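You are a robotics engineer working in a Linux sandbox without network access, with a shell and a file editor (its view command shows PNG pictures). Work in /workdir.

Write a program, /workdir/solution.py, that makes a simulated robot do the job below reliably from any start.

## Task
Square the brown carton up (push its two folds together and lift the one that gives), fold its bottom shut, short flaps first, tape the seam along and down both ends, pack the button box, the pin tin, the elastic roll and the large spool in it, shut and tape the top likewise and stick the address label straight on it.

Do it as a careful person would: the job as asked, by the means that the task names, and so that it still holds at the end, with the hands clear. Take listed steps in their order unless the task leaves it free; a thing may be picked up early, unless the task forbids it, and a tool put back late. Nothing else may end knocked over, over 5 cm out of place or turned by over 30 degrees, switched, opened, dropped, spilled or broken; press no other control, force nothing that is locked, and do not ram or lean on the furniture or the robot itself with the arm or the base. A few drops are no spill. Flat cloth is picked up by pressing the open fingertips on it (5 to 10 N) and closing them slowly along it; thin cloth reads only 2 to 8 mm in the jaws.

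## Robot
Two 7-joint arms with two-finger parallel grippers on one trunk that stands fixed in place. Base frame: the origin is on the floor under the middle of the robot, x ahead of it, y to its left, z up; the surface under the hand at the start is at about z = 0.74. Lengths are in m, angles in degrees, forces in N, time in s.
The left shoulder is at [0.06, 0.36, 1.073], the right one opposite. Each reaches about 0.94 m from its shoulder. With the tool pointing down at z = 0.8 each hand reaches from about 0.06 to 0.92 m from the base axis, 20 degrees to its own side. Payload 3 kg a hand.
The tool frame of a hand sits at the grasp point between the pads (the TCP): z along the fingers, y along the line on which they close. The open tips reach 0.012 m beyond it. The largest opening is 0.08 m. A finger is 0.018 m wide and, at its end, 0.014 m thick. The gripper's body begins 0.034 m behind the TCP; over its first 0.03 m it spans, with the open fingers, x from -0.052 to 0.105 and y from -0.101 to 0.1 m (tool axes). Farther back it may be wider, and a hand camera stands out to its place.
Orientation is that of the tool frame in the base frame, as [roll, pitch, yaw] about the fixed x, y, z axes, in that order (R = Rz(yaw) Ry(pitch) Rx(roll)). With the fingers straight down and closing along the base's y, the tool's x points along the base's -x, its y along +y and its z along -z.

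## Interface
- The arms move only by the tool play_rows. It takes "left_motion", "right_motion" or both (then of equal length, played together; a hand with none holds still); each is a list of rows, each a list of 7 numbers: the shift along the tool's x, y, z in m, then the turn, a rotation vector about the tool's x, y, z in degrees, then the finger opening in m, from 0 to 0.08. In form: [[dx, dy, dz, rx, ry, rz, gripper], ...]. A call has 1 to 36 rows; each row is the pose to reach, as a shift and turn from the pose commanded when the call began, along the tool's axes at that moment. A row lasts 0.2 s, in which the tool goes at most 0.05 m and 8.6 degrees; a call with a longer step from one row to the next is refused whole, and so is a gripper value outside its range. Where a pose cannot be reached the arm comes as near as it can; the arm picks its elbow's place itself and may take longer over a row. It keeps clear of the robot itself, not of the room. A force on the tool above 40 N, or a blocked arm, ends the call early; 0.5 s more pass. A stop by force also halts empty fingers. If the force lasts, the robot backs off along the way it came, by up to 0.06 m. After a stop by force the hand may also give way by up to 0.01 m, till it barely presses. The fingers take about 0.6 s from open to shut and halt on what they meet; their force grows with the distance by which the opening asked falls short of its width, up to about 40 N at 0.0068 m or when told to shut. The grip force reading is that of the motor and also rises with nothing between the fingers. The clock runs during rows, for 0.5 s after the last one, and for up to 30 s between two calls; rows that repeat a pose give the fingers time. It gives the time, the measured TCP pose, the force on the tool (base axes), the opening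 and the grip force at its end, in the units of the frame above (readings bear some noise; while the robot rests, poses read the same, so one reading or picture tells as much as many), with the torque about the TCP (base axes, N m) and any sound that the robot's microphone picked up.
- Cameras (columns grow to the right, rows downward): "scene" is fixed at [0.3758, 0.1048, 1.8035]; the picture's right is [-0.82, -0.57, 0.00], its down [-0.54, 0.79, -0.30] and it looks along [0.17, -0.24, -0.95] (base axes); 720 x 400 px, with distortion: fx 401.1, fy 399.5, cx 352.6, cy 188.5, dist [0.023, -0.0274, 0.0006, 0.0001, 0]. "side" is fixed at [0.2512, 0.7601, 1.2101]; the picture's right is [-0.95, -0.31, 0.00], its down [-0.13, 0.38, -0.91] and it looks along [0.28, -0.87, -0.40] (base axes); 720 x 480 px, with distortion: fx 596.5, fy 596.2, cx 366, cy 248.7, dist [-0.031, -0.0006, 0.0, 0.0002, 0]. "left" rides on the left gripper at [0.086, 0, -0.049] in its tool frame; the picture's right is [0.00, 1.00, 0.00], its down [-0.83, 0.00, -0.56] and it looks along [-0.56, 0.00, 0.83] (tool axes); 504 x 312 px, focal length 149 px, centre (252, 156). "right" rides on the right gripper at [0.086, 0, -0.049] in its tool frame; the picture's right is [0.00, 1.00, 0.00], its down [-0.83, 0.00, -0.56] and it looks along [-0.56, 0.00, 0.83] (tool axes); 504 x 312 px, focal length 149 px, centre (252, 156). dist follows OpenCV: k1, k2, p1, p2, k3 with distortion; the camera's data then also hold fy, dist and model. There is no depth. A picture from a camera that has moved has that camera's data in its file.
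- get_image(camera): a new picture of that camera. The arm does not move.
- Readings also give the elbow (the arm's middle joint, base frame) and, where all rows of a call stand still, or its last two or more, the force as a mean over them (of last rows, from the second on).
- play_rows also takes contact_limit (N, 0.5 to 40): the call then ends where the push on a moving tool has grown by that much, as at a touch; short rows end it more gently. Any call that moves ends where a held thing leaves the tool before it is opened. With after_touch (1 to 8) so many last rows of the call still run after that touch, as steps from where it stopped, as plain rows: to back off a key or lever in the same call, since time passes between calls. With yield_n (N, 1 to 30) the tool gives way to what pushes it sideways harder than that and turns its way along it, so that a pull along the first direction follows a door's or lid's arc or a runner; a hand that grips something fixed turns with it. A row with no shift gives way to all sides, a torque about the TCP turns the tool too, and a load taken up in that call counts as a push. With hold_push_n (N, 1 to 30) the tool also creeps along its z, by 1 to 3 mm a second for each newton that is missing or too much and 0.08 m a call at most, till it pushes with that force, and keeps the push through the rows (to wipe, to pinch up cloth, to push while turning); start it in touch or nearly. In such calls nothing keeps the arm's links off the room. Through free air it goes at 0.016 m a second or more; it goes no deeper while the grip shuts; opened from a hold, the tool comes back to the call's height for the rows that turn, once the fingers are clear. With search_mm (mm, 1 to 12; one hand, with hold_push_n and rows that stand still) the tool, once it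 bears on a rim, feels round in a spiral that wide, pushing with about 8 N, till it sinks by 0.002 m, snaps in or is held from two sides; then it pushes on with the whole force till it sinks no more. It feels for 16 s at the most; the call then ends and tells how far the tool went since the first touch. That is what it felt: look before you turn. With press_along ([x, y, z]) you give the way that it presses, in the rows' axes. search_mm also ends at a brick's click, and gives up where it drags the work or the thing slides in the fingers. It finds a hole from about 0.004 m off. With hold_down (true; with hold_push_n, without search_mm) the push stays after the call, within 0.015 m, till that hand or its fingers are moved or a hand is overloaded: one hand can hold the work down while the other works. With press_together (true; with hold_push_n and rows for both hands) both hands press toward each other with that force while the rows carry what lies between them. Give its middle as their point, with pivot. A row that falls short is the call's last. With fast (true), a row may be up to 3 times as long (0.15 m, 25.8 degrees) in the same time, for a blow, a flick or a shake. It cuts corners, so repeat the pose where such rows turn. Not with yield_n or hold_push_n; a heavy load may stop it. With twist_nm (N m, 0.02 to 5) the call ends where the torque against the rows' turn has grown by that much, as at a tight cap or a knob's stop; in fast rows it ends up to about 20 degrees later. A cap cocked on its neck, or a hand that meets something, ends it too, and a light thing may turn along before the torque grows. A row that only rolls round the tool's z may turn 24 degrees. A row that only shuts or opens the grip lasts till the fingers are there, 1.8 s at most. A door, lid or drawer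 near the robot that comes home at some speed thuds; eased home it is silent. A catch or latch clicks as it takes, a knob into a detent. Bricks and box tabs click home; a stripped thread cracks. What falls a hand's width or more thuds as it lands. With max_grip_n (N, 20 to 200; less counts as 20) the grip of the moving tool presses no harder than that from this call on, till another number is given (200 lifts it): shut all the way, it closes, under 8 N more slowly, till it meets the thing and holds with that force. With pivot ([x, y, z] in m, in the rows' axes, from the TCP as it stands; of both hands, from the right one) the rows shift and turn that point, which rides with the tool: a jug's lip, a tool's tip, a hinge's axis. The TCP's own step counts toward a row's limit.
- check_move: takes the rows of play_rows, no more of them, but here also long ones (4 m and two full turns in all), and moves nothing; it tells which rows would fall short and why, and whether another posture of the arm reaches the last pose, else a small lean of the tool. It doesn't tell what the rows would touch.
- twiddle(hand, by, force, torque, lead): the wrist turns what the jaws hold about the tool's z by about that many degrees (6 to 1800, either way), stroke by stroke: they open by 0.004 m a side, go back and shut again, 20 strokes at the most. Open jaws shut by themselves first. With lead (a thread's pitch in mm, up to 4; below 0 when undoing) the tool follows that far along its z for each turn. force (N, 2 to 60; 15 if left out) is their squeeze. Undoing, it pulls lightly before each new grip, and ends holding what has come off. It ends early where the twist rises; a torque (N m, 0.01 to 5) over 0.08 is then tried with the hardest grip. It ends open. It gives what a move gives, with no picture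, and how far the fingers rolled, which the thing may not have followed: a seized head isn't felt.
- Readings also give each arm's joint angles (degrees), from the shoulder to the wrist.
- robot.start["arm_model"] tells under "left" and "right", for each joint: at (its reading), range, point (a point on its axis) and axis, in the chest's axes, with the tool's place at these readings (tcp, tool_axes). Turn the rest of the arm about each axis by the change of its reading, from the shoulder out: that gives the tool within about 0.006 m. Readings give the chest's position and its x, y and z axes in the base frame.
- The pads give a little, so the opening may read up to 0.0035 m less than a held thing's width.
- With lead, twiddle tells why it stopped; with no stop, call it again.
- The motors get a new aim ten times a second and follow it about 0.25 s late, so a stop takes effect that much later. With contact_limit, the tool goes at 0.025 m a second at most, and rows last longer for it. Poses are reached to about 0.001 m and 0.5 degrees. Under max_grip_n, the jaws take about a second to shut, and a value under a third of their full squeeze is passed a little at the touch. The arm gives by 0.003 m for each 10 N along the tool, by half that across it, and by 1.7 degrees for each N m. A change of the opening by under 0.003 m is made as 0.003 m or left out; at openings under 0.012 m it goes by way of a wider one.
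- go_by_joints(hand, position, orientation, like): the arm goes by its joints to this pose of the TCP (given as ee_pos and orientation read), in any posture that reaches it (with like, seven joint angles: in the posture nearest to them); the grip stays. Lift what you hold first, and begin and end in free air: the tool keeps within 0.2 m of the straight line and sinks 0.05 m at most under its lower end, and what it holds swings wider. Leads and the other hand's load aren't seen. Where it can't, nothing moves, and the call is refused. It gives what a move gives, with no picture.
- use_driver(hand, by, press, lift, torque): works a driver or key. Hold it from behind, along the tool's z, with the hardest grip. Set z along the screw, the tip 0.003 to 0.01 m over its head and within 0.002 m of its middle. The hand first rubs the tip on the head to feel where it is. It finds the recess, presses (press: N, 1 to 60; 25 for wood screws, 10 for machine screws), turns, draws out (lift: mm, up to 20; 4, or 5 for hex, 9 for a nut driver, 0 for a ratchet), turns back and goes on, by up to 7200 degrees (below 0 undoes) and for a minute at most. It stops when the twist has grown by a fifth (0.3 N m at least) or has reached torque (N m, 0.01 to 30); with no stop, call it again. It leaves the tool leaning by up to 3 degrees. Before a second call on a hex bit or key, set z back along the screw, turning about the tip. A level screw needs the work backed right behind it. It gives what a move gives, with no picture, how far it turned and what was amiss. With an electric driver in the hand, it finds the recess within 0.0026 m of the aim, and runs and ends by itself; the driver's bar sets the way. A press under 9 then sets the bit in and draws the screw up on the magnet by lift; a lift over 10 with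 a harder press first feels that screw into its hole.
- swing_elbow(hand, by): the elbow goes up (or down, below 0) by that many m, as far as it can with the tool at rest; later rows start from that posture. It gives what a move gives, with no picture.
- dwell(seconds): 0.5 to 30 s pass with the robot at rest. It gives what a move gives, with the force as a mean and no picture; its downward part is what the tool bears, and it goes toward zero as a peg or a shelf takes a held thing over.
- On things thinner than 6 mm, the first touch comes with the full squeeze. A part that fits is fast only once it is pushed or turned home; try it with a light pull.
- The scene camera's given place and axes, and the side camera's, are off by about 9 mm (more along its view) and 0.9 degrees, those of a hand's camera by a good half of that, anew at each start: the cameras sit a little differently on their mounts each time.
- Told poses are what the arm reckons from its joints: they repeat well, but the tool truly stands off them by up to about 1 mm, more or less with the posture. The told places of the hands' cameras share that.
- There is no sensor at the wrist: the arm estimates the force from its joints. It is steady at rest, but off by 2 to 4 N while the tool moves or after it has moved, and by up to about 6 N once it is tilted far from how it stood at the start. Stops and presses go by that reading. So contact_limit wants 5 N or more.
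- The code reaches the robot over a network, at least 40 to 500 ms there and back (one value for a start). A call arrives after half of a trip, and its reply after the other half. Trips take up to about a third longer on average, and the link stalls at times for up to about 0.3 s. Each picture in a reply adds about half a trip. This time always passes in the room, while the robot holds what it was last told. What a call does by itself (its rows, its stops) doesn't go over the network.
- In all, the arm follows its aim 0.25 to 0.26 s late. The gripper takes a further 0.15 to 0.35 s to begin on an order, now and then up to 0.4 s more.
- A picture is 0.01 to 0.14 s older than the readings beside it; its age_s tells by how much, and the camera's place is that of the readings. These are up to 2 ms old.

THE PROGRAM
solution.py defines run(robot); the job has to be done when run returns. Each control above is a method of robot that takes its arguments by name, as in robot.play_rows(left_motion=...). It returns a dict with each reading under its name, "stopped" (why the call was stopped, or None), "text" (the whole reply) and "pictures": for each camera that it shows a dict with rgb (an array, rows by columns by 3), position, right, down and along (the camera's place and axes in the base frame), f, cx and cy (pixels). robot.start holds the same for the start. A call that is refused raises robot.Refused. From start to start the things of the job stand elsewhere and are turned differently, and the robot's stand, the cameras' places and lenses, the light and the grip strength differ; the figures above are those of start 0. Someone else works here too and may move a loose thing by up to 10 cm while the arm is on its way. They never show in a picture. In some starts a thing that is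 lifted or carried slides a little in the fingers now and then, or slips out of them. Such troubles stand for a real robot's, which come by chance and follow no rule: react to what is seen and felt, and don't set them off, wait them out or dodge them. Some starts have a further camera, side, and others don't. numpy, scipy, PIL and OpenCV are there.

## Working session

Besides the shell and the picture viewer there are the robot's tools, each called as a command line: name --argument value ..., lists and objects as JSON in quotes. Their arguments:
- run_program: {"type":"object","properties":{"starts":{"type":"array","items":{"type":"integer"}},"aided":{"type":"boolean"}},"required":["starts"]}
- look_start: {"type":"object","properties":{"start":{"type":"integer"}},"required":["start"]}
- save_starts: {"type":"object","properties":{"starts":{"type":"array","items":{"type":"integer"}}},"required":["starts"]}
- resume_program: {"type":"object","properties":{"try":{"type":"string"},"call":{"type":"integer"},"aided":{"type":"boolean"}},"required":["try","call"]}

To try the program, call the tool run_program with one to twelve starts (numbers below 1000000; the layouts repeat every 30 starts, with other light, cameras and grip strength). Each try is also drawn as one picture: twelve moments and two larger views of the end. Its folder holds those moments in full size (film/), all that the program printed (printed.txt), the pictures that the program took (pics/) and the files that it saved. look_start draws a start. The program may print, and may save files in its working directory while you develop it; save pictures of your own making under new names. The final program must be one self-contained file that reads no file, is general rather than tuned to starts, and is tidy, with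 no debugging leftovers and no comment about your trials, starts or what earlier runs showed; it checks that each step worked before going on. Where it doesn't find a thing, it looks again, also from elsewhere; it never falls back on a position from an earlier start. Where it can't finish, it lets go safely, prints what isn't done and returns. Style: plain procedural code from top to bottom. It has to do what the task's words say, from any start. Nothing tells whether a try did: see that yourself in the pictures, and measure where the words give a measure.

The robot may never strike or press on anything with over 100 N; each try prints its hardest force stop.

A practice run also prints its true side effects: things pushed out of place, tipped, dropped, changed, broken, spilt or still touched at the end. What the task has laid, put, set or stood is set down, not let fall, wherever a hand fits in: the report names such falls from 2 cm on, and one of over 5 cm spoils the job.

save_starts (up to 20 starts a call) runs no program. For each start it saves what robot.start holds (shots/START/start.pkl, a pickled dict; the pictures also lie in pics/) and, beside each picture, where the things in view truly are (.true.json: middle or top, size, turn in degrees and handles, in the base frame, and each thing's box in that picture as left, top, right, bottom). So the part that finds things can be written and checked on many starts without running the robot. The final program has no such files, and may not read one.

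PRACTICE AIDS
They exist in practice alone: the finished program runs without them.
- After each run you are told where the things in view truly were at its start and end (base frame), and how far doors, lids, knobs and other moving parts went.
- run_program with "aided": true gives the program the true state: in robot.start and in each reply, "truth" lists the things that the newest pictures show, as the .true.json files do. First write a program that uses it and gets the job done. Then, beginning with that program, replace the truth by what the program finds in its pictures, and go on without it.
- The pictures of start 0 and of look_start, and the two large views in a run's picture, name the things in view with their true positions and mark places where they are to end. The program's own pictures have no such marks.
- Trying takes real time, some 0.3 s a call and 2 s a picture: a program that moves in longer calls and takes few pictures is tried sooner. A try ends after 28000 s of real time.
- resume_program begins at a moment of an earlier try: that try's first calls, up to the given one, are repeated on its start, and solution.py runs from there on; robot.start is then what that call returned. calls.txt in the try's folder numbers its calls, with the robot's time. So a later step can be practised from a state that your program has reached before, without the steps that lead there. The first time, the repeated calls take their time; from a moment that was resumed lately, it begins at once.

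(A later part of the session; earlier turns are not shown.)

run_program --starts '[0,1,2,6,7,16,20,28]' --aided true

```text
start 0: the program ran to its end; ended at 97 s after 79 calls; force stops 0; side effects: none; picture: runs/081_start0/film.png
truly, at the start (base frame, m): brown carton middle [0.58, -0.15, 0.742], turned -90.0 degrees; button box middle [0.453, 0.183, 0.76], turned -11.0 degrees; brown carton inside top [0.535, -0.15, 0.813], turned -90.0 degrees; pin tin middle [0.554, 0.158, 0.758], turned -19.0 degrees; elastic roll middle [0.474, 0.268, 0.76], turned -14.0 degrees; large spool middle [0.575, 0.244, 0.776], turned -14.0 degrees; address label middle [0.719, 0.07, 0.815], turned -90.0 degrees; notions board middle [0.514, 0.213, 0.744], turned -14.0 degrees; grey cardigan middle [0.745, 0.309, 0.768], its own corners (two of the hem, then the upper outer ends) [[0.753, 0.383, 0.743], [0.815, 0.23, 0.743], [0.744, 0.255, 0.745], [0.688, 0.311, 0.742]], the middle of its top edge [0.802, 0.337, 0.742], 16% lying open; brown carton back top flap middle [0.666, -0.29, 0.751], turned to 0.0 degrees (shut 90.0, open 0.0); brown carton back wall middle [0.58, -0.29, 0.751], turned to 178.0 degrees (shut 90.0, open 0.0); brown carton back bottom flap middle [0.494, -0.29, 0.751], turned to 0.0 degrees (shut 90.0, open 0.0); label feeder middle [0.745, 0.07, 0.777], turned -90.0 degrees; brown carton front top flap middle [0.666, -0.15, 0.742], turned to 0.0 degrees (shut 90.0, open 0.0); brown carton left top flap middle [0.662, -0.12, 0.748], turned to 0.0 degrees (shut 90.0, open 0.0); brown carton left wall middle [0.58, -0.12, 0.748], turned to 2.0 degrees (shut 90.0, open 0.0)
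truly, at the end (base frame, m): brown carton middle [0.58, -0.15, 0.742], turned -90.0 degrees; button box middle [0.453, 0.183, 0.76], turned -11.0 degrees; brown carton inside top [0.535, -0.15, 0.813], turned -90.0 degrees; pin tin middle [0.554, 0.158, 0.758], turned -19.0 degrees; elastic roll middle [0.474, 0.268, 0.76], turned -14.0 degrees; large spool middle [0.575, 0.244, 0.776], turned -14.0 degrees; address label middle [0.719, 0.07, 0.815], turned -90.0 degrees; brown carton back wall middle [0.58, -0.29, 0.751], turned to 178.0 degrees (shut 90.0, open 0.0); brown carton back top flap middle [0.666, -0.29, 0.751], turned to 0.0 degrees (shut 90.0, open 0.0); red tape gun middle [0.61, -0.52, 0.769], turned 10.0 degrees; notions board middle [0.514, 0.213, 0.744], turned -14.0 degrees; brown carton back bottom flap middle [0.494, -0.29, 0.751], turned to 0.0 degrees (shut 90.0, open 0.0); label feeder middle [0.745, 0.07, 0.777], turned -90.0 degrees; brown carton front top flap middle [0.666, -0.15, 0.742], turned to 0.0 degrees (shut 90.0, open 0.0); brown carton left wall middle [0.58, -0.12, 0.748], turned to 2.0 degrees (shut 90.0, open 0.0); brown carton left bottom flap middle [0.498, -0.12, 0.748], turned to 0.0 degrees (shut 90.0, open 0.0)
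truly, parts that move: brown carton back top flap turns from 90 (shut) to 0 (open) degrees: 0 at the start, 0 to 0 on the way, 0 at the end; brown carton back wall turns from 90 (shut) to 0 (open) degrees: 178 at the start, 178 to 178 on the way, 178 at the end; brown carton back bottom flap turns from 90 (shut) to 0 (open) degrees: 0 at the start, 0 to 0 on the way, 0 at the end; brown carton front top flap turns from 90 (shut) to 0 (open) degrees: 0 at the start, 0 to 0 on the way, 0 at the end; brown carton left top flap turns from 90 (shut) to 0 (open) degrees: 0 at the start, 0 to 0 on the way, 0 at the end; brown carton left wall turns from 90 (shut) to 0 (open) degrees: 2 at the start, 2 to 2 on the way, 2 at the end; brown carton front bottom flap turns from 90 (shut) to 0 (open) degrees: 0 at the start, 0 to 0 on the way, 0 at the end; brown carton left bottom flap turns from 90 (shut) to 0 (open) degrees: 0 at the start, 0 to 0 on the way, 0 at the end
TROUBLE in squaring the carton up call 77 : the flat carton does not stay where it is seen ['open_carton:1294', 'drag_flat:814', 'close_in:799']
cps {1: 15} t=96

start 1: the program ran to its end; ended at 428 s after 200 calls; force stops 0; side effects: np buttons is still touched; picture: runs/081_start1/film.png
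truly, at the start (base frame, m): brown carton middle [0.622, -0.143, 0.742], turned -96.0 degrees; button box middle [0.599, 0.195, 0.76], turned -104.0 degrees; brown carton inside top [0.577, -0.138, 0.813], turned -96.0 degrees; pin tin middle [0.569, 0.095, 0.758], turned -112.0 degrees; elastic roll middle [0.683, 0.169, 0.76], turned -107.0 degrees; large spool middle [0.653, 0.07, 0.776], turned -107.0 degrees; address label middle [0.841, 0.005, 0.815], turned -64.0 degrees; notions board middle [0.626, 0.132, 0.744], turned -107.0 degrees; brown carton back wall middle [0.608, -0.282, 0.751], turned to 178.0 degrees (shut 90.0, open 0.0); brown carton back top flap middle [0.694, -0.291, 0.751], turned to 0.0 degrees (shut 90.0, open 0.0); brown carton left wall middle [0.625, -0.113, 0.748], turned to 2.0 degrees (shut 90.0, open 0.0); brown carton back bottom flap middle [0.522, -0.273, 0.751], turned to 0.0 degrees (shut 90.0, open 0.0); brown carton right wall middle [0.605, -0.312, 0.744], turned to 2.0 degrees (shut 90.0, open 0.0); brown carton front top flap middle [0.708, -0.151, 0.742], turned to 0.0 degrees (shut 90.0, open 0.0); brown carton left top flap middle [0.707, -0.121, 0.748], turned to 0.0 degrees (shut 90.0, open 0.0); grey cardigan middle [0.845, 0.259, 0.768], its own corners (two of the hem, then the upper outer ends) [[0.853, 0.333, 0.743], [0.915, 0.18, 0.743], [0.844, 0.205, 0.745], [0.788, 0.261, 0.742]], the middle of its top edge [0.903, 0.287, 0.742], 16% lying open
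truly, at the end (base frame, m): brown carton middle [0.596, -0.231, 0.792], turned 1.0 degrees; button box middle [0.646, -0.215, 0.896], turned 2.0 degrees; brown carton inside top [0.597, -0.303, 0.748], turned 1.0 degrees; pin tin middle [0.569, 0.095, 0.758], turned -112.0 degrees; elastic roll middle [0.683, 0.169, 0.76], turned -107.0 degrees; large spool middle [0.653, 0.07, 0.776], turned -107.0 degrees; address label middle [0.841, 0.005, 0.815], turned -64.0 degrees; brown carton front top flap middle [0.596, -0.195, 0.845], turned to -86.7 degrees (shut 90.0, open 0.0); brown carton right top flap middle [0.701, -0.302, 0.875], turned to -0.0 degrees (shut 90.0, open 0.0); brown carton left top flap middle [0.497, -0.304, 0.875], turned to 0.0 degrees (shut 90.0, open 0.0); brown carton right wall middle [0.701, -0.302, 0.792], turned to 88.4 degrees (shut 90.0, open 0.0); brown carton front bottom flap middle [0.596, -0.267, 0.742], turned to 90.2 degrees (shut 90.0, open 0.0); brown carton right bottom flap middle [0.665, -0.303, 0.746], turned to 89.9 degrees (shut 90.0, open 0.0); brown carton left wall middle [0.497, -0.304, 0.792], turned to 88.4 degrees (shut 90.0, open 0.0); brown carton back wall middle [0.601, -0.375, 0.792], turned to 91.6 degrees (shut 90.0, open 0.0); brown carton back top flap middle [0.602, -0.41, 0.844], turned to -88.5 degrees (shut 90.0, open 0.0)
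truly, parts that move: brown carton back wall turns from 90 (shut) to 0 (open) degrees: 178 at the start, 45 to 178 on the way, 91.6 at the end; brown carton back top flap turns from 90 (shut) to 0 (open) degrees: 0 at the start, -152.4 to 6.9 on the way, -88.5 at the end; brown carton left wall turns from 90 (shut) to 0 (open) degrees: 2 at the start, 2 to 135 on the way, 88.4 at the end; brown carton back bottom flap turns from 90 (shut) to 0 (open) degrees: 0 at the start, 0 to 90.4 on the way, 90 at the end; brown carton right wall turns from 90 (shut) to 0 (open) degrees: 2 at the start, 2 to 135 on the way, 88.4 at the end; brown carton front top flap turns from 90 (shut) to 0 (open) degrees: 0 at the start, -149.2 to 3.6 on the way, -86.7 at the end; brown carton left top flap turns from 90 (shut) to 0 (open) degrees: 0 at the start, 0 to 0 on the way, 0 at the end; brown carton right bottom flap turns from 90 (shut) to 0 (open) degrees: -0 at the start, -0 to 151.6 on the way, 89.9 at the end
TROUBLE in packing call 198 : a pose is out of reach ['pack_all:1364', 'pack:1217', 'let_into_carton:1204']
cps {1: 12, 2: 42, 3: 55, 4: 105, 5: 156, 6: 177} t=427

start 2: the program ran to its end; ended at 102 s after 82 calls; force stops 0; side effects: none; picture: runs/081_start2/film.png
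truly, at the start (base frame, m): brown carton middle [0.66, -0.128, 0.742], turned -76.0 degrees; button box middle [0.71, 0.101, 0.76], turned 95.0 degrees; brown carton inside top [0.617, -0.139, 0.813], turned -76.0 degrees; pin tin middle [0.706, 0.205, 0.758], turned 87.0 degrees; elastic roll middle [0.622, 0.098, 0.76], turned 92.0 degrees; large spool middle [0.618, 0.202, 0.776], turned 92.0 degrees; address label middle [0.836, 0.106, 0.815], turned -79.0 degrees; brown carton back bottom flap middle [0.609, -0.285, 0.751], turned to 0.0 degrees (shut 90.0, open 0.0); brown carton front bottom flap middle [0.577, -0.149, 0.742], turned to 0.0 degrees (shut 90.0, open 0.0); brown carton left bottom flap middle [0.573, -0.118, 0.748], turned to 0.0 degrees (shut 90.0, open 0.0); brown carton back wall middle [0.693, -0.264, 0.751], turned to 178.0 degrees (shut 90.0, open 0.0); brown carton left wall middle [0.653, -0.099, 0.748], turned to 2.0 degrees (shut 90.0, open 0.0); notions board middle [0.664, 0.151, 0.744], turned 92.0 degrees; brown carton back top flap middle [0.777, -0.244, 0.751], turned to 0.0 degrees (shut 90.0, open 0.0); brown carton left top flap middle [0.734, -0.08, 0.748], turned to 0.0 degrees (shut 90.0, open 0.0); brown carton front top flap middle [0.744, -0.108, 0.742], turned to 0.0 degrees (shut 90.0, open 0.0)
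truly, at the end (base frame, m): brown carton middle [0.66, -0.128, 0.742], turned -76.0 degrees; button box middle [0.71, 0.101, 0.76], turned 95.0 degrees; brown carton inside top [0.617, -0.139, 0.813], turned -76.0 degrees; pin tin middle [0.706, 0.205, 0.758], turned 87.0 degrees; elastic roll middle [0.622, 0.098, 0.76], turned 92.0 degrees; large spool middle [0.618, 0.202, 0.776], turned 92.0 degrees; address label middle [0.836, 0.106, 0.815], turned -79.0 degrees; red tape gun middle [0.724, -0.459, 0.769], turned 13.0 degrees; brown carton back wall middle [0.693, -0.264, 0.751], turned to 178.0 degrees (shut 90.0, open 0.0); brown carton back top flap middle [0.777, -0.244, 0.751], turned to 0.0 degrees (shut 90.0, open 0.0); brown carton back bottom flap middle [0.609, -0.285, 0.751], turned to 0.0 degrees (shut 90.0, open 0.0); notions board middle [0.664, 0.151, 0.744], turned 92.0 degrees; brown carton front top flap middle [0.744, -0.108, 0.742], turned to 0.0 degrees (shut 90.0, open 0.0); brown carton front bottom flap middle [0.577, -0.149, 0.742], turned to 0.0 degrees (shut 90.0, open 0.0); brown carton left wall middle [0.653, -0.099, 0.748], turned to 2.0 degrees (shut 90.0, open 0.0); brown carton left top flap middle [0.734, -0.08, 0.748], turned to 0.0 degrees (shut 90.0, open 0.0)
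truly, parts that move: brown carton back bottom flap turns from 90 (shut) to 0 (open) degrees: 0 at the start, 0 to 0 on the way, 0 at the end; brown carton front bottom flap turns from 90 (shut) to 0 (open) degrees: 0 at the start, 0 to 0 on the way, 0 at the end; brown carton left bottom flap turns from 90 (shut) to 0 (open) degrees: 0 at the start, 0 to 0 on the way, 0 at the end; brown carton back wall turns from 90 (shut) to 0 (open) degrees: 178 at the start, 178 to 178 on the way, 178 at the end; brown carton left wall turns from 90 (shut) to 0 (open) degrees: 2 at the start, 2 to 2 on the way, 2 at the end; brown carton back top flap turns from 90 (shut) to 0 (open) degrees: 0 at the start, 0 to 0 on the way, 0 at the end; brown carton left top flap turns from 90 (shut) to 0 (open) degrees: 0 at the start, 0 to 0 on the way, 0 at the end; brown carton front top flap turns from 90 (shut) to 0 (open) degrees: 0 at the start, 0 to 0 on the way, 0 at the end
TROUBLE in squaring the carton up call 74 : the flat carton does not stay where it is seen ['open_carton:1294', 'drag_flat:814', 'close_in:799']
cps {1: 12} t=100

start 6: the program ran to its end; ended at 119 s after 90 calls; force stops 0; side effects: none; picture: runs/081_start6/film.png
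truly, at the start (base frame, m): brown carton middle [0.464, -0.192, 0.742], turned -62.0 degrees; button box middle [0.4, 0.102, 0.76], turned -86.0 degrees; brown carton inside top [0.424, -0.213, 0.813], turned -62.0 degrees; pin tin middle [0.402, -0.002, 0.758], turned -94.0 degrees; elastic roll middle [0.488, 0.104, 0.76], turned -89.0 degrees; large spool middle [0.49, 0.0, 0.776], turned -89.0 degrees; address label middle [0.624, 0.046, 0.815], turned -95.0 degrees; brown carton back wall middle [0.529, -0.316, 0.751], turned to 178.0 degrees (shut 90.0, open 0.0); brown carton back top flap middle [0.605, -0.276, 0.751], turned to 0.0 degrees (shut 90.0, open 0.0); brown carton back bottom flap middle [0.452, -0.356, 0.751], turned to 0.0 degrees (shut 90.0, open 0.0); red tape gun middle [0.489, -0.536, 0.769], turned 13.0 degrees; grey cardigan middle [0.645, 0.259, 0.768], its own corners (two of the hem, then the upper outer ends) [[0.653, 0.333, 0.743], [0.715, 0.18, 0.743], [0.644, 0.205, 0.745], [0.588, 0.261, 0.742]], the middle of its top edge [0.703, 0.287, 0.742], 16% lying open; label feeder middle [0.65, 0.043, 0.777], turned -95.0 degrees; carton leaflet middle [0.862, -0.378, 0.873], turned -86.0 degrees; notions board middle [0.445, 0.051, 0.744], turned -89.0 degrees; brown carton front top flap middle [0.54, -0.152, 0.742], turned to 0.0 degrees (shut 90.0, open 0.0)
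truly, at the end (base frame, m): brown carton middle [0.39, -0.191, 0.742], turned -84.0 degrees; button box middle [0.4, 0.102, 0.76], turned -86.0 degrees; brown carton inside top [0.346, -0.195, 0.813], turned -84.0 degrees; pin tin middle [0.402, -0.002, 0.758], turned -94.0 degrees; elastic roll middle [0.488, 0.104, 0.76], turned -89.0 degrees; large spool middle [0.49, 0.0, 0.776], turned -89.0 degrees; address label middle [0.624, 0.046, 0.815], turned -95.0 degrees; red tape gun middle [0.489, -0.536, 0.769], turned 13.0 degrees; notions board middle [0.445, 0.051, 0.744], turned -89.0 degrees; brown carton back top flap middle [0.49, -0.321, 0.751], turned to 0.0 degrees (shut 90.0, open 0.0); brown carton back wall middle [0.404, -0.33, 0.751], turned to 178.0 degrees (shut 90.0, open 0.0); label feeder middle [0.65, 0.043, 0.777], turned -95.0 degrees; brown carton back bottom flap middle [0.318, -0.338, 0.751], turned to 0.0 degrees (shut 90.0, open 0.0); grey cardigan middle [0.645, 0.259, 0.768], its own corners (two of the hem, then the upper outer ends) [[0.653, 0.333, 0.743], [0.715, 0.18, 0.743], [0.644, 0.205, 0.745], [0.588, 0.261, 0.742]], the middle of its top edge [0.703, 0.287, 0.742], 16% lying open; brown carton front top flap middle [0.476, -0.182, 0.742], turned to 0.1 degrees (shut 90.0, open 0.0); brown carton left top flap middle [0.469, -0.153, 0.748], turned to 0.0 degrees (shut 90.0, open 0.0)
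truly, parts that move: brown carton back wall turns from 90 (shut) to 0 (open) degrees: 178 at the start, 178 to 178 on the way, 178 at the end; brown carton back top flap turns from 90 (shut) to 0 (open) degrees: 0 at the start, 0 to 0 on the way, 0 at the end; brown carton back bottom flap turns from 90 (shut) to 0 (open) degrees: 0 at the start, 0 to 0 on the way, 0 at the end; brown carton front top flap turns from 90 (shut) to 0 (open) degrees: 0 at the start, 0 to 0.1 on the way, 0.1 at the end; brown carton front bottom flap turns from 90 (shut) to 0 (open) degrees: 0 at the start, 0 to 0.1 on the way, 0.1 at the end; brown carton left bottom flap turns from 90 (shut) to 0 (open) degrees: 0 at the start, 0 to 0 on the way, 0 at the end; brown carton left wall turns from 90 (shut) to 0 (open) degrees: 2 at the start, 2 to 2 on the way, 2 at the end; brown carton left top flap turns from 90 (shut) to 0 (open) degrees: 0 at the start, 0 to 0 on the way, 0 at the end
TROUBLE in squaring the carton up call 88 : the flat carton does not stay where it is seen ['open_carton:1294', 'drag_flat:814', 'close_in:799']
cps {1: 12} t=118

start 7: the program ran to its end; ended at 40 s after 26 calls; force stops 0; side effects: none; picture: runs/081_start7/film.png
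truly, at the start (base frame, m): brown carton middle [0.651, -0.278, 0.742], turned -44.0 degrees; button box middle [0.596, 0.052, 0.76], turned -87.0 degrees; brown carton inside top [0.62, -0.31, 0.813], turned -44.0 degrees; pin tin middle [0.596, -0.052, 0.758], turned -95.0 degrees; elastic roll middle [0.684, 0.052, 0.76], turned -90.0 degrees; large spool middle [0.684, -0.052, 0.776], turned -90.0 degrees; address label middle [0.834, -0.014, 0.815], turned -104.0 degrees; brown carton left bottom flap middle [0.572, -0.316, 0.748], turned to 0.0 degrees (shut 90.0, open 0.0); brown carton front bottom flap middle [0.591, -0.34, 0.742], turned to 0.0 degrees (shut 90.0, open 0.0); brown carton left wall middle [0.629, -0.257, 0.748], turned to 2.0 degrees (shut 90.0, open 0.0); brown carton back bottom flap middle [0.692, -0.437, 0.751], turned to 0.0 degrees (shut 90.0, open 0.0); brown carton back wall middle [0.752, -0.375, 0.751], turned to 178.0 degrees (shut 90.0, open 0.0); notions board middle [0.64, 0.0, 0.744], turned -90.0 degrees; brown carton left top flap middle [0.687, -0.197, 0.748], turned to 0.0 degrees (shut 90.0, open 0.0); brown carton front top flap middle [0.711, -0.215, 0.742], turned to 0.0 degrees (shut 90.0, open 0.0); brown carton back top flap middle [0.812, -0.312, 0.751], turned to 0.0 degrees (shut 90.0, open 0.0)
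truly, at the end (base frame, m): brown carton middle [0.651, -0.278, 0.742], turned -44.0 degrees; button box middle [0.596, 0.052, 0.76], turned -87.0 degrees; brown carton inside top [0.62, -0.31, 0.813], turned -44.0 degrees; pin tin middle [0.596, -0.052, 0.758], turned -95.0 degrees; elastic roll middle [0.684, 0.052, 0.76], turned -90.0 degrees; large spool middle [0.684, -0.052, 0.776], turned -90.0 degrees; address label middle [0.834, -0.014, 0.815], turned -104.0 degrees; brown carton back bottom flap middle [0.692, -0.437, 0.751], turned to 0.0 degrees (shut 90.0, open 0.0); brown carton back wall middle [0.752, -0.375, 0.751], turned to 178.0 degrees (shut 90.0, open 0.0); notions board middle [0.64, 0.0, 0.744], turned -90.0 degrees; red tape gun middle [0.678, -0.623, 0.769], turned 11.0 degrees; brown carton back top flap middle [0.812, -0.312, 0.751], turned to 0.0 degrees (shut 90.0, open 0.0); brown carton front bottom flap middle [0.591, -0.34, 0.742], turned to 0.0 degrees (shut 90.0, open 0.0); brown carton left bottom flap middle [0.572, -0.316, 0.748], turned to 0.0 degrees (shut 90.0, open 0.0); brown carton left wall middle [0.629, -0.257, 0.748], turned to 2.0 degrees (shut 90.0, open 0.0); brown carton front top flap middle [0.711, -0.215, 0.742], turned to 0.0 degrees (shut 90.0, open 0.0)
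truly, parts that move: brown carton left bottom flap turns from 90 (shut) to 0 (open) degrees: 0 at the start, 0 to 0 on the way, 0 at the end; brown carton front bottom flap turns from 90 (shut) to 0 (open) degrees: 0 at the start, 0 to 0 on the way, 0 at the end; brown carton left wall turns from 90 (shut) to 0 (open) degrees: 2 at the start, 2 to 2 on the way, 2 at the end; brown carton back bottom flap turns from 90 (shut) to 0 (open) degrees: 0 at the start, 0 to 0 on the way, 0 at the end; brown carton back wall turns from 90 (shut) to 0 (open) degrees: 178 at the start, 178 to 178 on the way, 178 at the end; brown carton left top flap turns from 90 (shut) to 0 (open) degrees: 0 at the start, 0 to 0 on the way, 0 at the end; brown carton front top flap turns from 90 (shut) to 0 (open) degrees: 0 at the start, 0 to 0 on the way, 0 at the end; brown carton back top flap turns from 90 (shut) to 0 (open) degrees: 0 at the start, 0 to 0 on the way, 0 at the end
TROUBLE in squaring the carton up call 23 : a pose is out of reach ['open_carton:1294', 'drag_flat:814', 'close_in:792']
cps {1: 12} t=39

start 16: the program ran to its end; ended at 101 s after 73 calls; force stops 0; side effects: none; picture: runs/081_start16/film.png
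truly, at the start (base frame, m): brown carton middle [0.622, -0.071, 0.742], turned -116.0 degrees; button box middle [0.612, 0.222, 0.76], turned 171.0 degrees; brown carton inside top [0.582, -0.051, 0.813], turned -116.0 degrees; pin tin middle [0.511, 0.244, 0.758], turned 163.0 degrees; elastic roll middle [0.593, 0.136, 0.76], turned 168.0 degrees; large spool middle [0.492, 0.159, 0.776], turned 168.0 degrees; address label middle [0.725, 0.176, 0.815], turned -95.0 degrees; brown carton back top flap middle [0.639, -0.234, 0.751], turned to 0.0 degrees (shut 90.0, open 0.0); brown carton back wall middle [0.561, -0.197, 0.751], turned to 178.0 degrees (shut 90.0, open 0.0); grey cardigan middle [0.745, 0.409, 0.768], its own corners (two of the hem, then the upper outer ends) [[0.753, 0.483, 0.743], [0.815, 0.33, 0.743], [0.744, 0.355, 0.745], [0.688, 0.411, 0.742]], the middle of its top edge [0.802, 0.437, 0.742], 16% lying open; brown carton front top flap middle [0.699, -0.108, 0.742], turned to 0.0 degrees (shut 90.0, open 0.0); red tape gun middle [0.626, -0.417, 0.769], turned 9.0 degrees; brown carton left top flap middle [0.709, -0.079, 0.748], turned to 0.0 degrees (shut 90.0, open 0.0); brown carton back bottom flap middle [0.483, -0.159, 0.751], turned to 0.0 degrees (shut 90.0, open 0.0); brown carton left wall middle [0.635, -0.043, 0.748], turned to 2.0 degrees (shut 90.0, open 0.0); notions board middle [0.552, 0.19, 0.744], turned 168.0 degrees
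truly, at the end (base frame, m): brown carton middle [0.498, -0.191, 0.742], turned -97.0 degrees; button box middle [0.612, 0.222, 0.76], turned 171.0 degrees; brown carton inside top [0.453, -0.186, 0.813], turned -97.0 degrees; pin tin middle [0.511, 0.244, 0.758], turned 163.0 degrees; elastic roll middle [0.593, 0.136, 0.76], turned 168.0 degrees; large spool middle [0.492, 0.159, 0.776], turned 168.0 degrees; address label middle [0.725, 0.176, 0.815], turned -95.0 degrees; notions board middle [0.552, 0.19, 0.744], turned 168.0 degrees; brown carton left bottom flap middle [0.42, -0.151, 0.748], turned to 0.0 degrees (shut 90.0, open 0.0); orange shorts middle [0.725, -0.644, 0.782], its own corners (two of the hem, then the upper outer ends) [[0.677, -0.617, 0.741], [0.712, -0.701, 0.741], [0.763, -0.669, 0.744], [0.762, -0.619, 0.741]], the middle of its top edge [0.799, -0.625, 0.742], 19% lying open; brown carton left wall middle [0.501, -0.161, 0.748], turned to 2.0 degrees (shut 90.0, open 0.0); red tape gun middle [0.632, -0.425, 0.769], turned 12.0 degrees; brown carton front bottom flap middle [0.412, -0.181, 0.742], turned to 0.1 degrees (shut 90.0, open 0.0); brown carton right bottom flap middle [0.395, -0.35, 0.744], turned to -0.0 degrees (shut 90.0, open 0.0); brown carton back wall middle [0.48, -0.33, 0.751], turned to 178.0 degrees (shut 90.0, open 0.0); brown carton left top flap middle [0.583, -0.171, 0.748], turned to 0.0 degrees (shut 90.0, open 0.0)
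truly, parts that move: brown carton back top flap turns from 90 (shut) to 0 (open) degrees: 0 at the start, 0 to 0.2 on the way, 0.2 at the end; brown carton back wall turns from 90 (shut) to 0 (open) degrees: 178 at the start, 178 to 178 on the way, 178 at the end; brown carton front top flap turns from 90 (shut) to 0 (open) degrees: 0 at the start, 0 to 0.1 on the way, 0.1 at the end; brown carton left top flap turns from 90 (shut) to 0 (open) degrees: 0 at the start, 0 to 0 on the way, 0 at the end; brown carton back bottom flap turns from 90 (shut) to 0 (open) degrees: 0 at the start, 0 to 0 on the way, 0 at the end; brown carton left wall turns from 90 (shut) to 0 (open) degrees: 2 at the start, 2 to 2 on the way, 2 at the end; brown carton right bottom flap turns from 90 (shut) to 0 (open) degrees: -0 at the start, -0 to -0 on the way, -0 at the end; brown carton left bottom flap turns from 90 (shut) to 0 (open) degrees: 0 at the start, 0 to 0 on the way, 0 at the end
TROUBLE in squaring the carton up call 71 : the flat carton does not slide to its place ['open_carton:1301']
cps {1: 12} t=101

start 20: the program ran to its end; ended at 94 s after 76 calls; force stops 0; side effects: none; picture: runs/081_start20/film.png
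truly, at the start (base frame, m): brown carton middle [0.48, -0.15, 0.742], turned -90.0 degrees; button box middle [0.508, 0.112, 0.76], turned 168.0 degrees; brown carton inside top [0.435, -0.15, 0.813], turned -90.0 degrees; pin tin middle [0.408, 0.138, 0.758], turned 160.0 degrees; elastic roll middle [0.486, 0.026, 0.76], turned 165.0 degrees; large spool middle [0.386, 0.053, 0.776], turned 165.0 degrees; address label middle [0.619, 0.07, 0.815], turned -90.0 degrees; grey cardigan middle [0.645, 0.309, 0.768], its own corners (two of the hem, then the upper outer ends) [[0.653, 0.383, 0.743], [0.715, 0.23, 0.743], [0.644, 0.255, 0.745], [0.588, 0.311, 0.742]], the middle of its top edge [0.702, 0.337, 0.742], 16% lying open; brown carton back top flap middle [0.566, -0.29, 0.751], turned to 0.0 degrees (shut 90.0, open 0.0); brown carton back wall middle [0.48, -0.29, 0.751], turned to 178.0 degrees (shut 90.0, open 0.0); label feeder middle [0.645, 0.07, 0.777], turned -90.0 degrees; brown carton back bottom flap middle [0.394, -0.29, 0.751], turned to 0.0 degrees (shut 90.0, open 0.0); brown carton front top flap middle [0.566, -0.15, 0.742], turned to 0.0 degrees (shut 90.0, open 0.0); brown carton left top flap middle [0.562, -0.12, 0.748], turned to 0.0 degrees (shut 90.0, open 0.0); brown carton left wall middle [0.48, -0.12, 0.748], turned to 2.0 degrees (shut 90.0, open 0.0); notions board middle [0.447, 0.082, 0.744], turned 165.0 degrees
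truly, at the end (base frame, m): brown carton middle [0.48, -0.15, 0.742], turned -90.0 degrees; button box middle [0.508, 0.112, 0.76], turned 168.0 degrees; brown carton inside top [0.435, -0.15, 0.813], turned -90.0 degrees; pin tin middle [0.408, 0.138, 0.758], turned 160.0 degrees; elastic roll middle [0.486, 0.026, 0.76], turned 165.0 degrees; large spool middle [0.386, 0.053, 0.776], turned 165.0 degrees; address label middle [0.619, 0.07, 0.815], turned -90.0 degrees; notions board middle [0.447, 0.082, 0.744], turned 165.0 degrees; brown carton back wall middle [0.48, -0.29, 0.751], turned to 178.0 degrees (shut 90.0, open 0.0); brown carton back top flap middle [0.566, -0.29, 0.751], turned to 0.0 degrees (shut 90.0, open 0.0); red tape gun middle [0.51, -0.52, 0.769], turned 10.0 degrees; brown carton back bottom flap middle [0.394, -0.29, 0.751], turned to 0.0 degrees (shut 90.0, open 0.0); label feeder middle [0.645, 0.07, 0.777], turned -90.0 degrees; brown carton front top flap middle [0.566, -0.15, 0.742], turned to 0.0 degrees (shut 90.0, open 0.0); brown carton left wall middle [0.48, -0.12, 0.748], turned to 2.0 degrees (shut 90.0, open 0.0); brown carton left bottom flap middle [0.398, -0.12, 0.748], turned to 0.0 degrees (shut 90.0, open 0.0)
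truly, parts that move: brown carton back top flap turns from 90 (shut) to 0 (open) degrees: 0 at the start, 0 to 0 on the way, 0 at the end; brown carton back wall turns from 90 (shut) to 0 (open) degrees: 178 at the start, 178 to 178 on the way, 178 at the end; brown carton back bottom flap turns from 90 (shut) to 0 (open) degrees: 0 at the start, 0 to 0 on the way, 0 at the end; brown carton front top flap turns from 90 (shut) to 0 (open) degrees: 0 at the start, 0 to 0 on the way, 0 at the end; brown carton left top flap turns from 90 (shut) to 0 (open) degrees: 0 at the start, 0 to 0 on the way, 0 at the end; brown carton left wall turns from 90 (shut) to 0 (open) degrees: 2 at the start, 2 to 2 on the way, 2 at the end; brown carton front bottom flap turns from 90 (shut) to 0 (open) degrees: 0 at the start, 0 to 0 on the way, 0 at the end; brown carton left bottom flap turns from 90 (shut) to 0 (open) degrees: 0 at the start, 0 to 0 on the way, 0 at the end
TROUBLE in squaring the carton up call 74 : the flat carton does not stay where it is seen ['open_carton:1294', 'drag_flat:814', 'close_in:799']
cps {1: 12} t=93

start 28: the program ran to its end; ended at 91 s after 64 calls; force stops 0; side effects: none; picture: runs/081_start28/film.png
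truly, at the start (base frame, m): brown carton middle [0.474, -0.131, 0.742], turned -70.0 degrees; button box middle [0.396, 0.202, 0.76], turned -87.0 degrees; brown carton inside top [0.432, -0.146, 0.813], turned -70.0 degrees; pin tin middle [0.396, 0.098, 0.758], turned -95.0 degrees; elastic roll middle [0.484, 0.202, 0.76], turned -90.0 degrees; large spool middle [0.484, 0.098, 0.776], turned -90.0 degrees; address label middle [0.609, 0.158, 0.815], turned -123.0 degrees; label feeder middle [0.63, 0.144, 0.777], turned -123.0 degrees; brown carton back top flap middle [0.603, -0.233, 0.751], turned to 0.0 degrees (shut 90.0, open 0.0); grey cardigan middle [0.645, 0.359, 0.768], its own corners (two of the hem, then the upper outer ends) [[0.653, 0.433, 0.743], [0.715, 0.28, 0.743], [0.644, 0.305, 0.745], [0.588, 0.361, 0.742]], the middle of its top edge [0.702, 0.387, 0.742], 16% lying open; brown carton back wall middle [0.522, -0.262, 0.751], turned to 178.0 degrees (shut 90.0, open 0.0); brown carton front top flap middle [0.555, -0.101, 0.742], turned to 0.0 degrees (shut 90.0, open 0.0); notions board middle [0.44, 0.15, 0.744], turned -90.0 degrees; brown carton left top flap middle [0.541, -0.074, 0.748], turned to 0.0 degrees (shut 90.0, open 0.0); carton leaflet middle [0.904, -0.214, 0.873], turned -91.0 degrees; brown carton left wall middle [0.464, -0.103, 0.748], turned to 2.0 degrees (shut 90.0, open 0.0)
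truly, at the end (base frame, m): brown carton middle [0.474, -0.131, 0.742], turned -70.0 degrees; button box middle [0.396, 0.202, 0.76], turned -87.0 degrees; brown carton inside top [0.432, -0.146, 0.813], turned -70.0 degrees; pin tin middle [0.396, 0.098, 0.758], turned -95.0 degrees; elastic roll middle [0.484, 0.202, 0.76], turned -90.0 degrees; large spool middle [0.484, 0.098, 0.776], turned -90.0 degrees; address label middle [0.609, 0.158, 0.815], turned -123.0 degrees; red tape gun middle [0.499, -0.436, 0.769], turned -5.0 degrees; notions board middle [0.44, 0.15, 0.744], turned -90.0 degrees; brown carton back wall middle [0.522, -0.262, 0.751], turned to 178.0 degrees (shut 90.0, open 0.0); brown carton back bottom flap middle [0.441, -0.292, 0.751], turned to 0.0 degrees (shut 90.0, open 0.0); label feeder middle [0.63, 0.144, 0.777], turned -123.0 degrees; brown carton back top flap middle [0.603, -0.233, 0.751], turned to 0.0 degrees (shut 90.0, open 0.0); brown carton front bottom flap middle [0.393, -0.16, 0.742], turned to 0.0 degrees (shut 90.0, open 0.0); brown carton left top flap middle [0.541, -0.074, 0.748], turned to 0.0 degrees (shut 90.0, open 0.0); brown carton left wall middle [0.464, -0.103, 0.748], turned to 2.0 degrees (shut 90.0, open 0.0)
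truly, parts that move: brown carton back top flap turns from 90 (shut) to 0 (open) degrees: 0 at the start, 0 to 0 on the way, 0 at the end; brown carton back wall turns from 90 (shut) to 0 (open) degrees: 178 at the start, 178 to 178 on the way, 178 at the end; brown carton front top flap turns from 90 (shut) to 0 (open) degrees: 0 at the start, 0 to 0 on the way, 0 at the end; brown carton left top flap turns from 90 (shut) to 0 (open) degrees: 0 at the start, 0 to 0 on the way, 0 at the end; brown carton left wall turns from 90 (shut) to 0 (open) degrees: 2 at the start, 2 to 2 on the way, 2 at the end; brown carton back bottom flap turns from 90 (shut) to 0 (open) degrees: 0 at the start, 0 to 0 on the way, 0 at the end; brown carton front bottom flap turns from 90 (shut) to 0 (open) degrees: 0 at the start, 0 to 0 on the way, 0 at the end; brown carton left bottom flap turns from 90 (shut) to 0 (open) degrees: 0 at the start, 0 to 0 on the way, 0 at the end
TROUBLE in squaring the carton up call 62 : the flat carton does not stay where it is seen ['open_carton:1294', 'drag_flat:814', 'close_in:799']
cps {1: 12} t=89
```

```bash
cd /workdir && wc -l src/*.py && cat src/10_base.py
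```

```text
  231 src/10_base.py
  277 src/20_vision.py
  121 src/30_things.py
  164 src/40_finding.py
  205 src/50_carton.py
   93 src/60_tape.py
  121 src/70_pack.py
   55 src/80_label.py
  119 src/90_run.py
 1386 total
"""Set up a flat carton, tape its bottom, pack four notions in it, tape its top and label it."""
import re

import cv2
import numpy as np
from scipy.optimize import least_squares
from scipy.spatial.transform import Rotation

X, Y, Z = np.eye(3)
HANDS = ("left", "right")
SIDE = {"left": 1, "right": -1}

TABLE = 0.74
TIP = 0.012                      # the fingertips reach this far beyond the TCP
HALF_LONG, HALF_SHORT = 0.102, 0.072   # from the carton's middle to the mid-planes of its walls
WALL, FLAP, CARD = 0.101, 0.07, 0.0035
UPRIGHT, BOTTOM_UP = 0.105, 0.172      # the height of the long flaps' hinges, either way up
HOME = (0, 5, 0, 125, 0, 50, 0)          # joint angles with the elbow up and the tool down

# The robot, its last reply, the poses and openings last commanded, and what has been found so far.
S = {}


class Trouble(Exception):
    """A step did not work."""


class Lost(Trouble):
    """What a hand held has left its fingers."""


# ---------------------------------------------------------------- geometry

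def vec(*values):
    return np.array(values, float)


def unit(v):
    return np.asarray(v, float) / np.linalg.norm(v)


def rot(axis, degrees):
    return Rotation.from_rotvec(unit(axis) * np.radians(degrees)).as_matrix()


def heading(yaw):
    return vec(np.cos(np.radians(yaw)), np.sin(np.radians(yaw)), 0)


def wrap(angle, period=360):
    return (angle + period / 2) % period - period / 2


def at(p, z):
    return vec(p[0], p[1], z)


def frame(z, x):
    z = unit(z)
    x = unit(x - z * (x @ z))
    return np.c_[x, np.cross(z, x), z]


def aim(yaw, slope):
    """The tool pointing towards yaw, slope degrees below the horizon, its camera on top."""
    return rot(Z, yaw) @ rot(Y, slope) @ frame(X, Z)


def down(yaw=0):
    """The tool pointing straight down, its camera looking towards yaw."""
    return rot(Z, yaw) @ frame(-Z, -X)


def angle_between(A, B):
    return np.degrees(Rotation.from_matrix(A.T @ B).magnitude())


def yaw_of(direction):
    return np.degrees(np.arctan2(direction[1], direction[0]))


def wrist_turn(hand, A, B):
    """The turn about the upright from A to B that stays within the wrist's range; 0 unless both point down."""
    if max(A[2, 2], B[2, 2]) > -0.8:
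        return 0.0
    middle = -65 * SIDE[hand]
    return wrap(yaw_of(-B[:, 0]) - middle) - wrap(yaw_of(-A[:, 0]) - middle)


def blend(hand, a, b, share):
    spin = wrist_turn(hand, a[1], b[1])
    rest = Rotation.from_matrix(a[1].T @ rot(Z, -spin) @ b[1]).as_rotvec()
    return a[0] + (b[0] - a[0]) * share, rot(Z, spin * share) @ a[1] @ Rotation.from_rotvec(rest * share).as_matrix()


def fingertips(R, opening):
    """The outer corners of the two fingertips, from the TCP."""
    return np.array([[x, y * (opening / 2 + 0.014), TIP] for x in (0.009, -0.009) for y in (1, -1)]) @ R.T


def lowest_point(R, opening):
    corners = fingertips(R, opening)
    return corners[corners[:, 2] < corners[:, 2].min() + 1e-4].mean(0)


# ---------------------------------------------------------------- moving

def measured(hand):
    reply = S["reply"]
    return (np.array(reply[hand + "_ee_pos"]),
            Rotation.from_euler("xyz", reply[hand + "_orientation"], degrees=True).as_matrix())


def force(hand):
    return np.array(S["reply"][hand + "_force"])


def width(hand):
    return S["reply"][hand + "_width"]


def place_of(hand):
    return S["pose"][hand][0]


def turn_of(hand):
    return S["pose"][hand][1]


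def take_reply(reply):
    S["reply"] = reply
    S["heard"] += " ".join(line for line in reply["text"].split("\n") if line.startswith("heard"))


def plan_rows(paths, step, turn):
    """Cuts the hands' lists of waypoints (position, orientation[, opening]) into rows of equal number."""
    now = {hand: S["pose"][hand] for hand in paths}
    opening = dict(S["opening"])
    rows = {hand: [] for hand in paths}
    for i in range(max(len(path) for path in paths.values())):
        goal, count = {}, 1
        for hand, path in paths.items():
            p, R, *grip = path[min(i, len(path) - 1)]
            goal[hand] = (now[hand][0] if p is None else p, now[hand][1] if R is None else R)
            opening[hand] = grip[0] if grip else opening[hand]
            A, B = now[hand][1], goal[hand][1]
            spin = wrist_turn(hand, A, B)
            count = max(count, np.linalg.norm(goal[hand][0] - now[hand][0]) / step,
                        (abs(spin) + angle_between(rot(Z, spin) @ A, B)) / turn)
        count = int(np.ceil(count - 1e-6))
        for hand in paths:
            rows[hand] += [blend(hand, now[hand], goal[hand], k / count) + (opening[hand],)
                           for k in range(1, count + 1)]
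        now = goal
    return rows


def move(left=None, right=None, step=0.045, turn=8.0, hold=0, may_stop=False, **options):
    """Takes the hands through their waypoints together. Tells whether it was stopped, where it may be."""
    paths = {hand: path if isinstance(path, list) else [path]
             for hand, path in zip(HANDS, (left, right)) if path is not None}
    rows = {hand: r + r[-1:] * hold for hand, r in plan_rows(paths, step, turn).items()}
    total, first = len(next(iter(rows.values()))), 0
    while first < total:
        end = first + 1
        while end < min(total, first + 36) and all(angle_between(turn_of(h), rows[h][end][1]) < 170 for h in rows):
            end += 1
        motions = {}
        for hand in rows:
            p0, R0 = S["pose"][hand]
            motions[hand + "_motion"] = [
                np.r_[R0.T @ (p - p0), np.degrees(Rotation.from_matrix(R0.T @ R).as_rotvec()), grip].tolist()
                for p, R, grip in rows[hand][first:end]]
        take_reply(S["robot"].play_rows(**motions, **options))
        stopped = S["reply"]["stopped"]
        short = dict(re.findall(r"(left|right) hand out of reach.*?row (\d+)", S["reply"]["text"]))
        end = min([end] + [first + int(row) for row in short.values()])
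        for hand in rows:
            p, R, S["opening"][hand] = rows[hand][end - 1]
            if hand in short and not stopped and np.linalg.norm(measured(hand)[0] - p) > 0.012:
                stopped = "a pose is out of reach"
            S["pose"][hand] = measured(hand) if stopped or hand in short else (p, R)
        if stopped and not may_stop:
            raise (Lost if "left the tool" in stopped else Trouble)(stopped)
        if stopped:
            return True
        first = end
    return False


def go(hand, p=None, R=None, opening=None, **options):
    return move(**{hand: (p, R) if opening is None else (p, R, opening)}, **options)


def shift(hand, by, **options):
    return go(hand, place_of(hand) + by, **options)


def both(poses, **options):
    """Moves through a list of {hand: waypoint}."""
    return move(**{hand: [pose[hand] for pose in poses] for hand in HANDS}, **options)


def touch(hand, by, limit=6, step=0.003):
    """Moves until something is felt."""
    if not shift(hand, by, step=step, contact_limit=limit, may_stop=True):
        raise Trouble(f"the {hand} hand felt nothing where it should have")


def reach(hand, p, R, posture=HOME):
    """Goes through free air by the joints, so that the arm ends near a known posture."""
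    orientation = Rotation.from_matrix(R).as_euler("xyz", degrees=True)
    try:
        take_reply(S["robot"].go_by_joints(hand=hand, position=p.tolist(), orientation=orientation.tolist(),
                                           like=list(posture)))
    except S["robot"].Refused:
        go(hand, p, R)
    else:
        S["pose"][hand] = measured(hand)
        if S["reply"]["stopped"]:
            raise (Lost if "left the tool" in S["reply"]["stopped"] else Trouble)(S["reply"]["stopped"])


def wait(seconds):
    take_reply(S["robot"].dwell(seconds=seconds))


def begin(robot):
    S.update(robot=robot, reply=robot.start, heard="", taped=set(), mount={hand: np.zeros(6) for hand in HANDS})
    S["pose"] = {hand: measured(hand) for hand in HANDS}
    S["opening"] = {hand: 0.08 for hand in HANDS}
```

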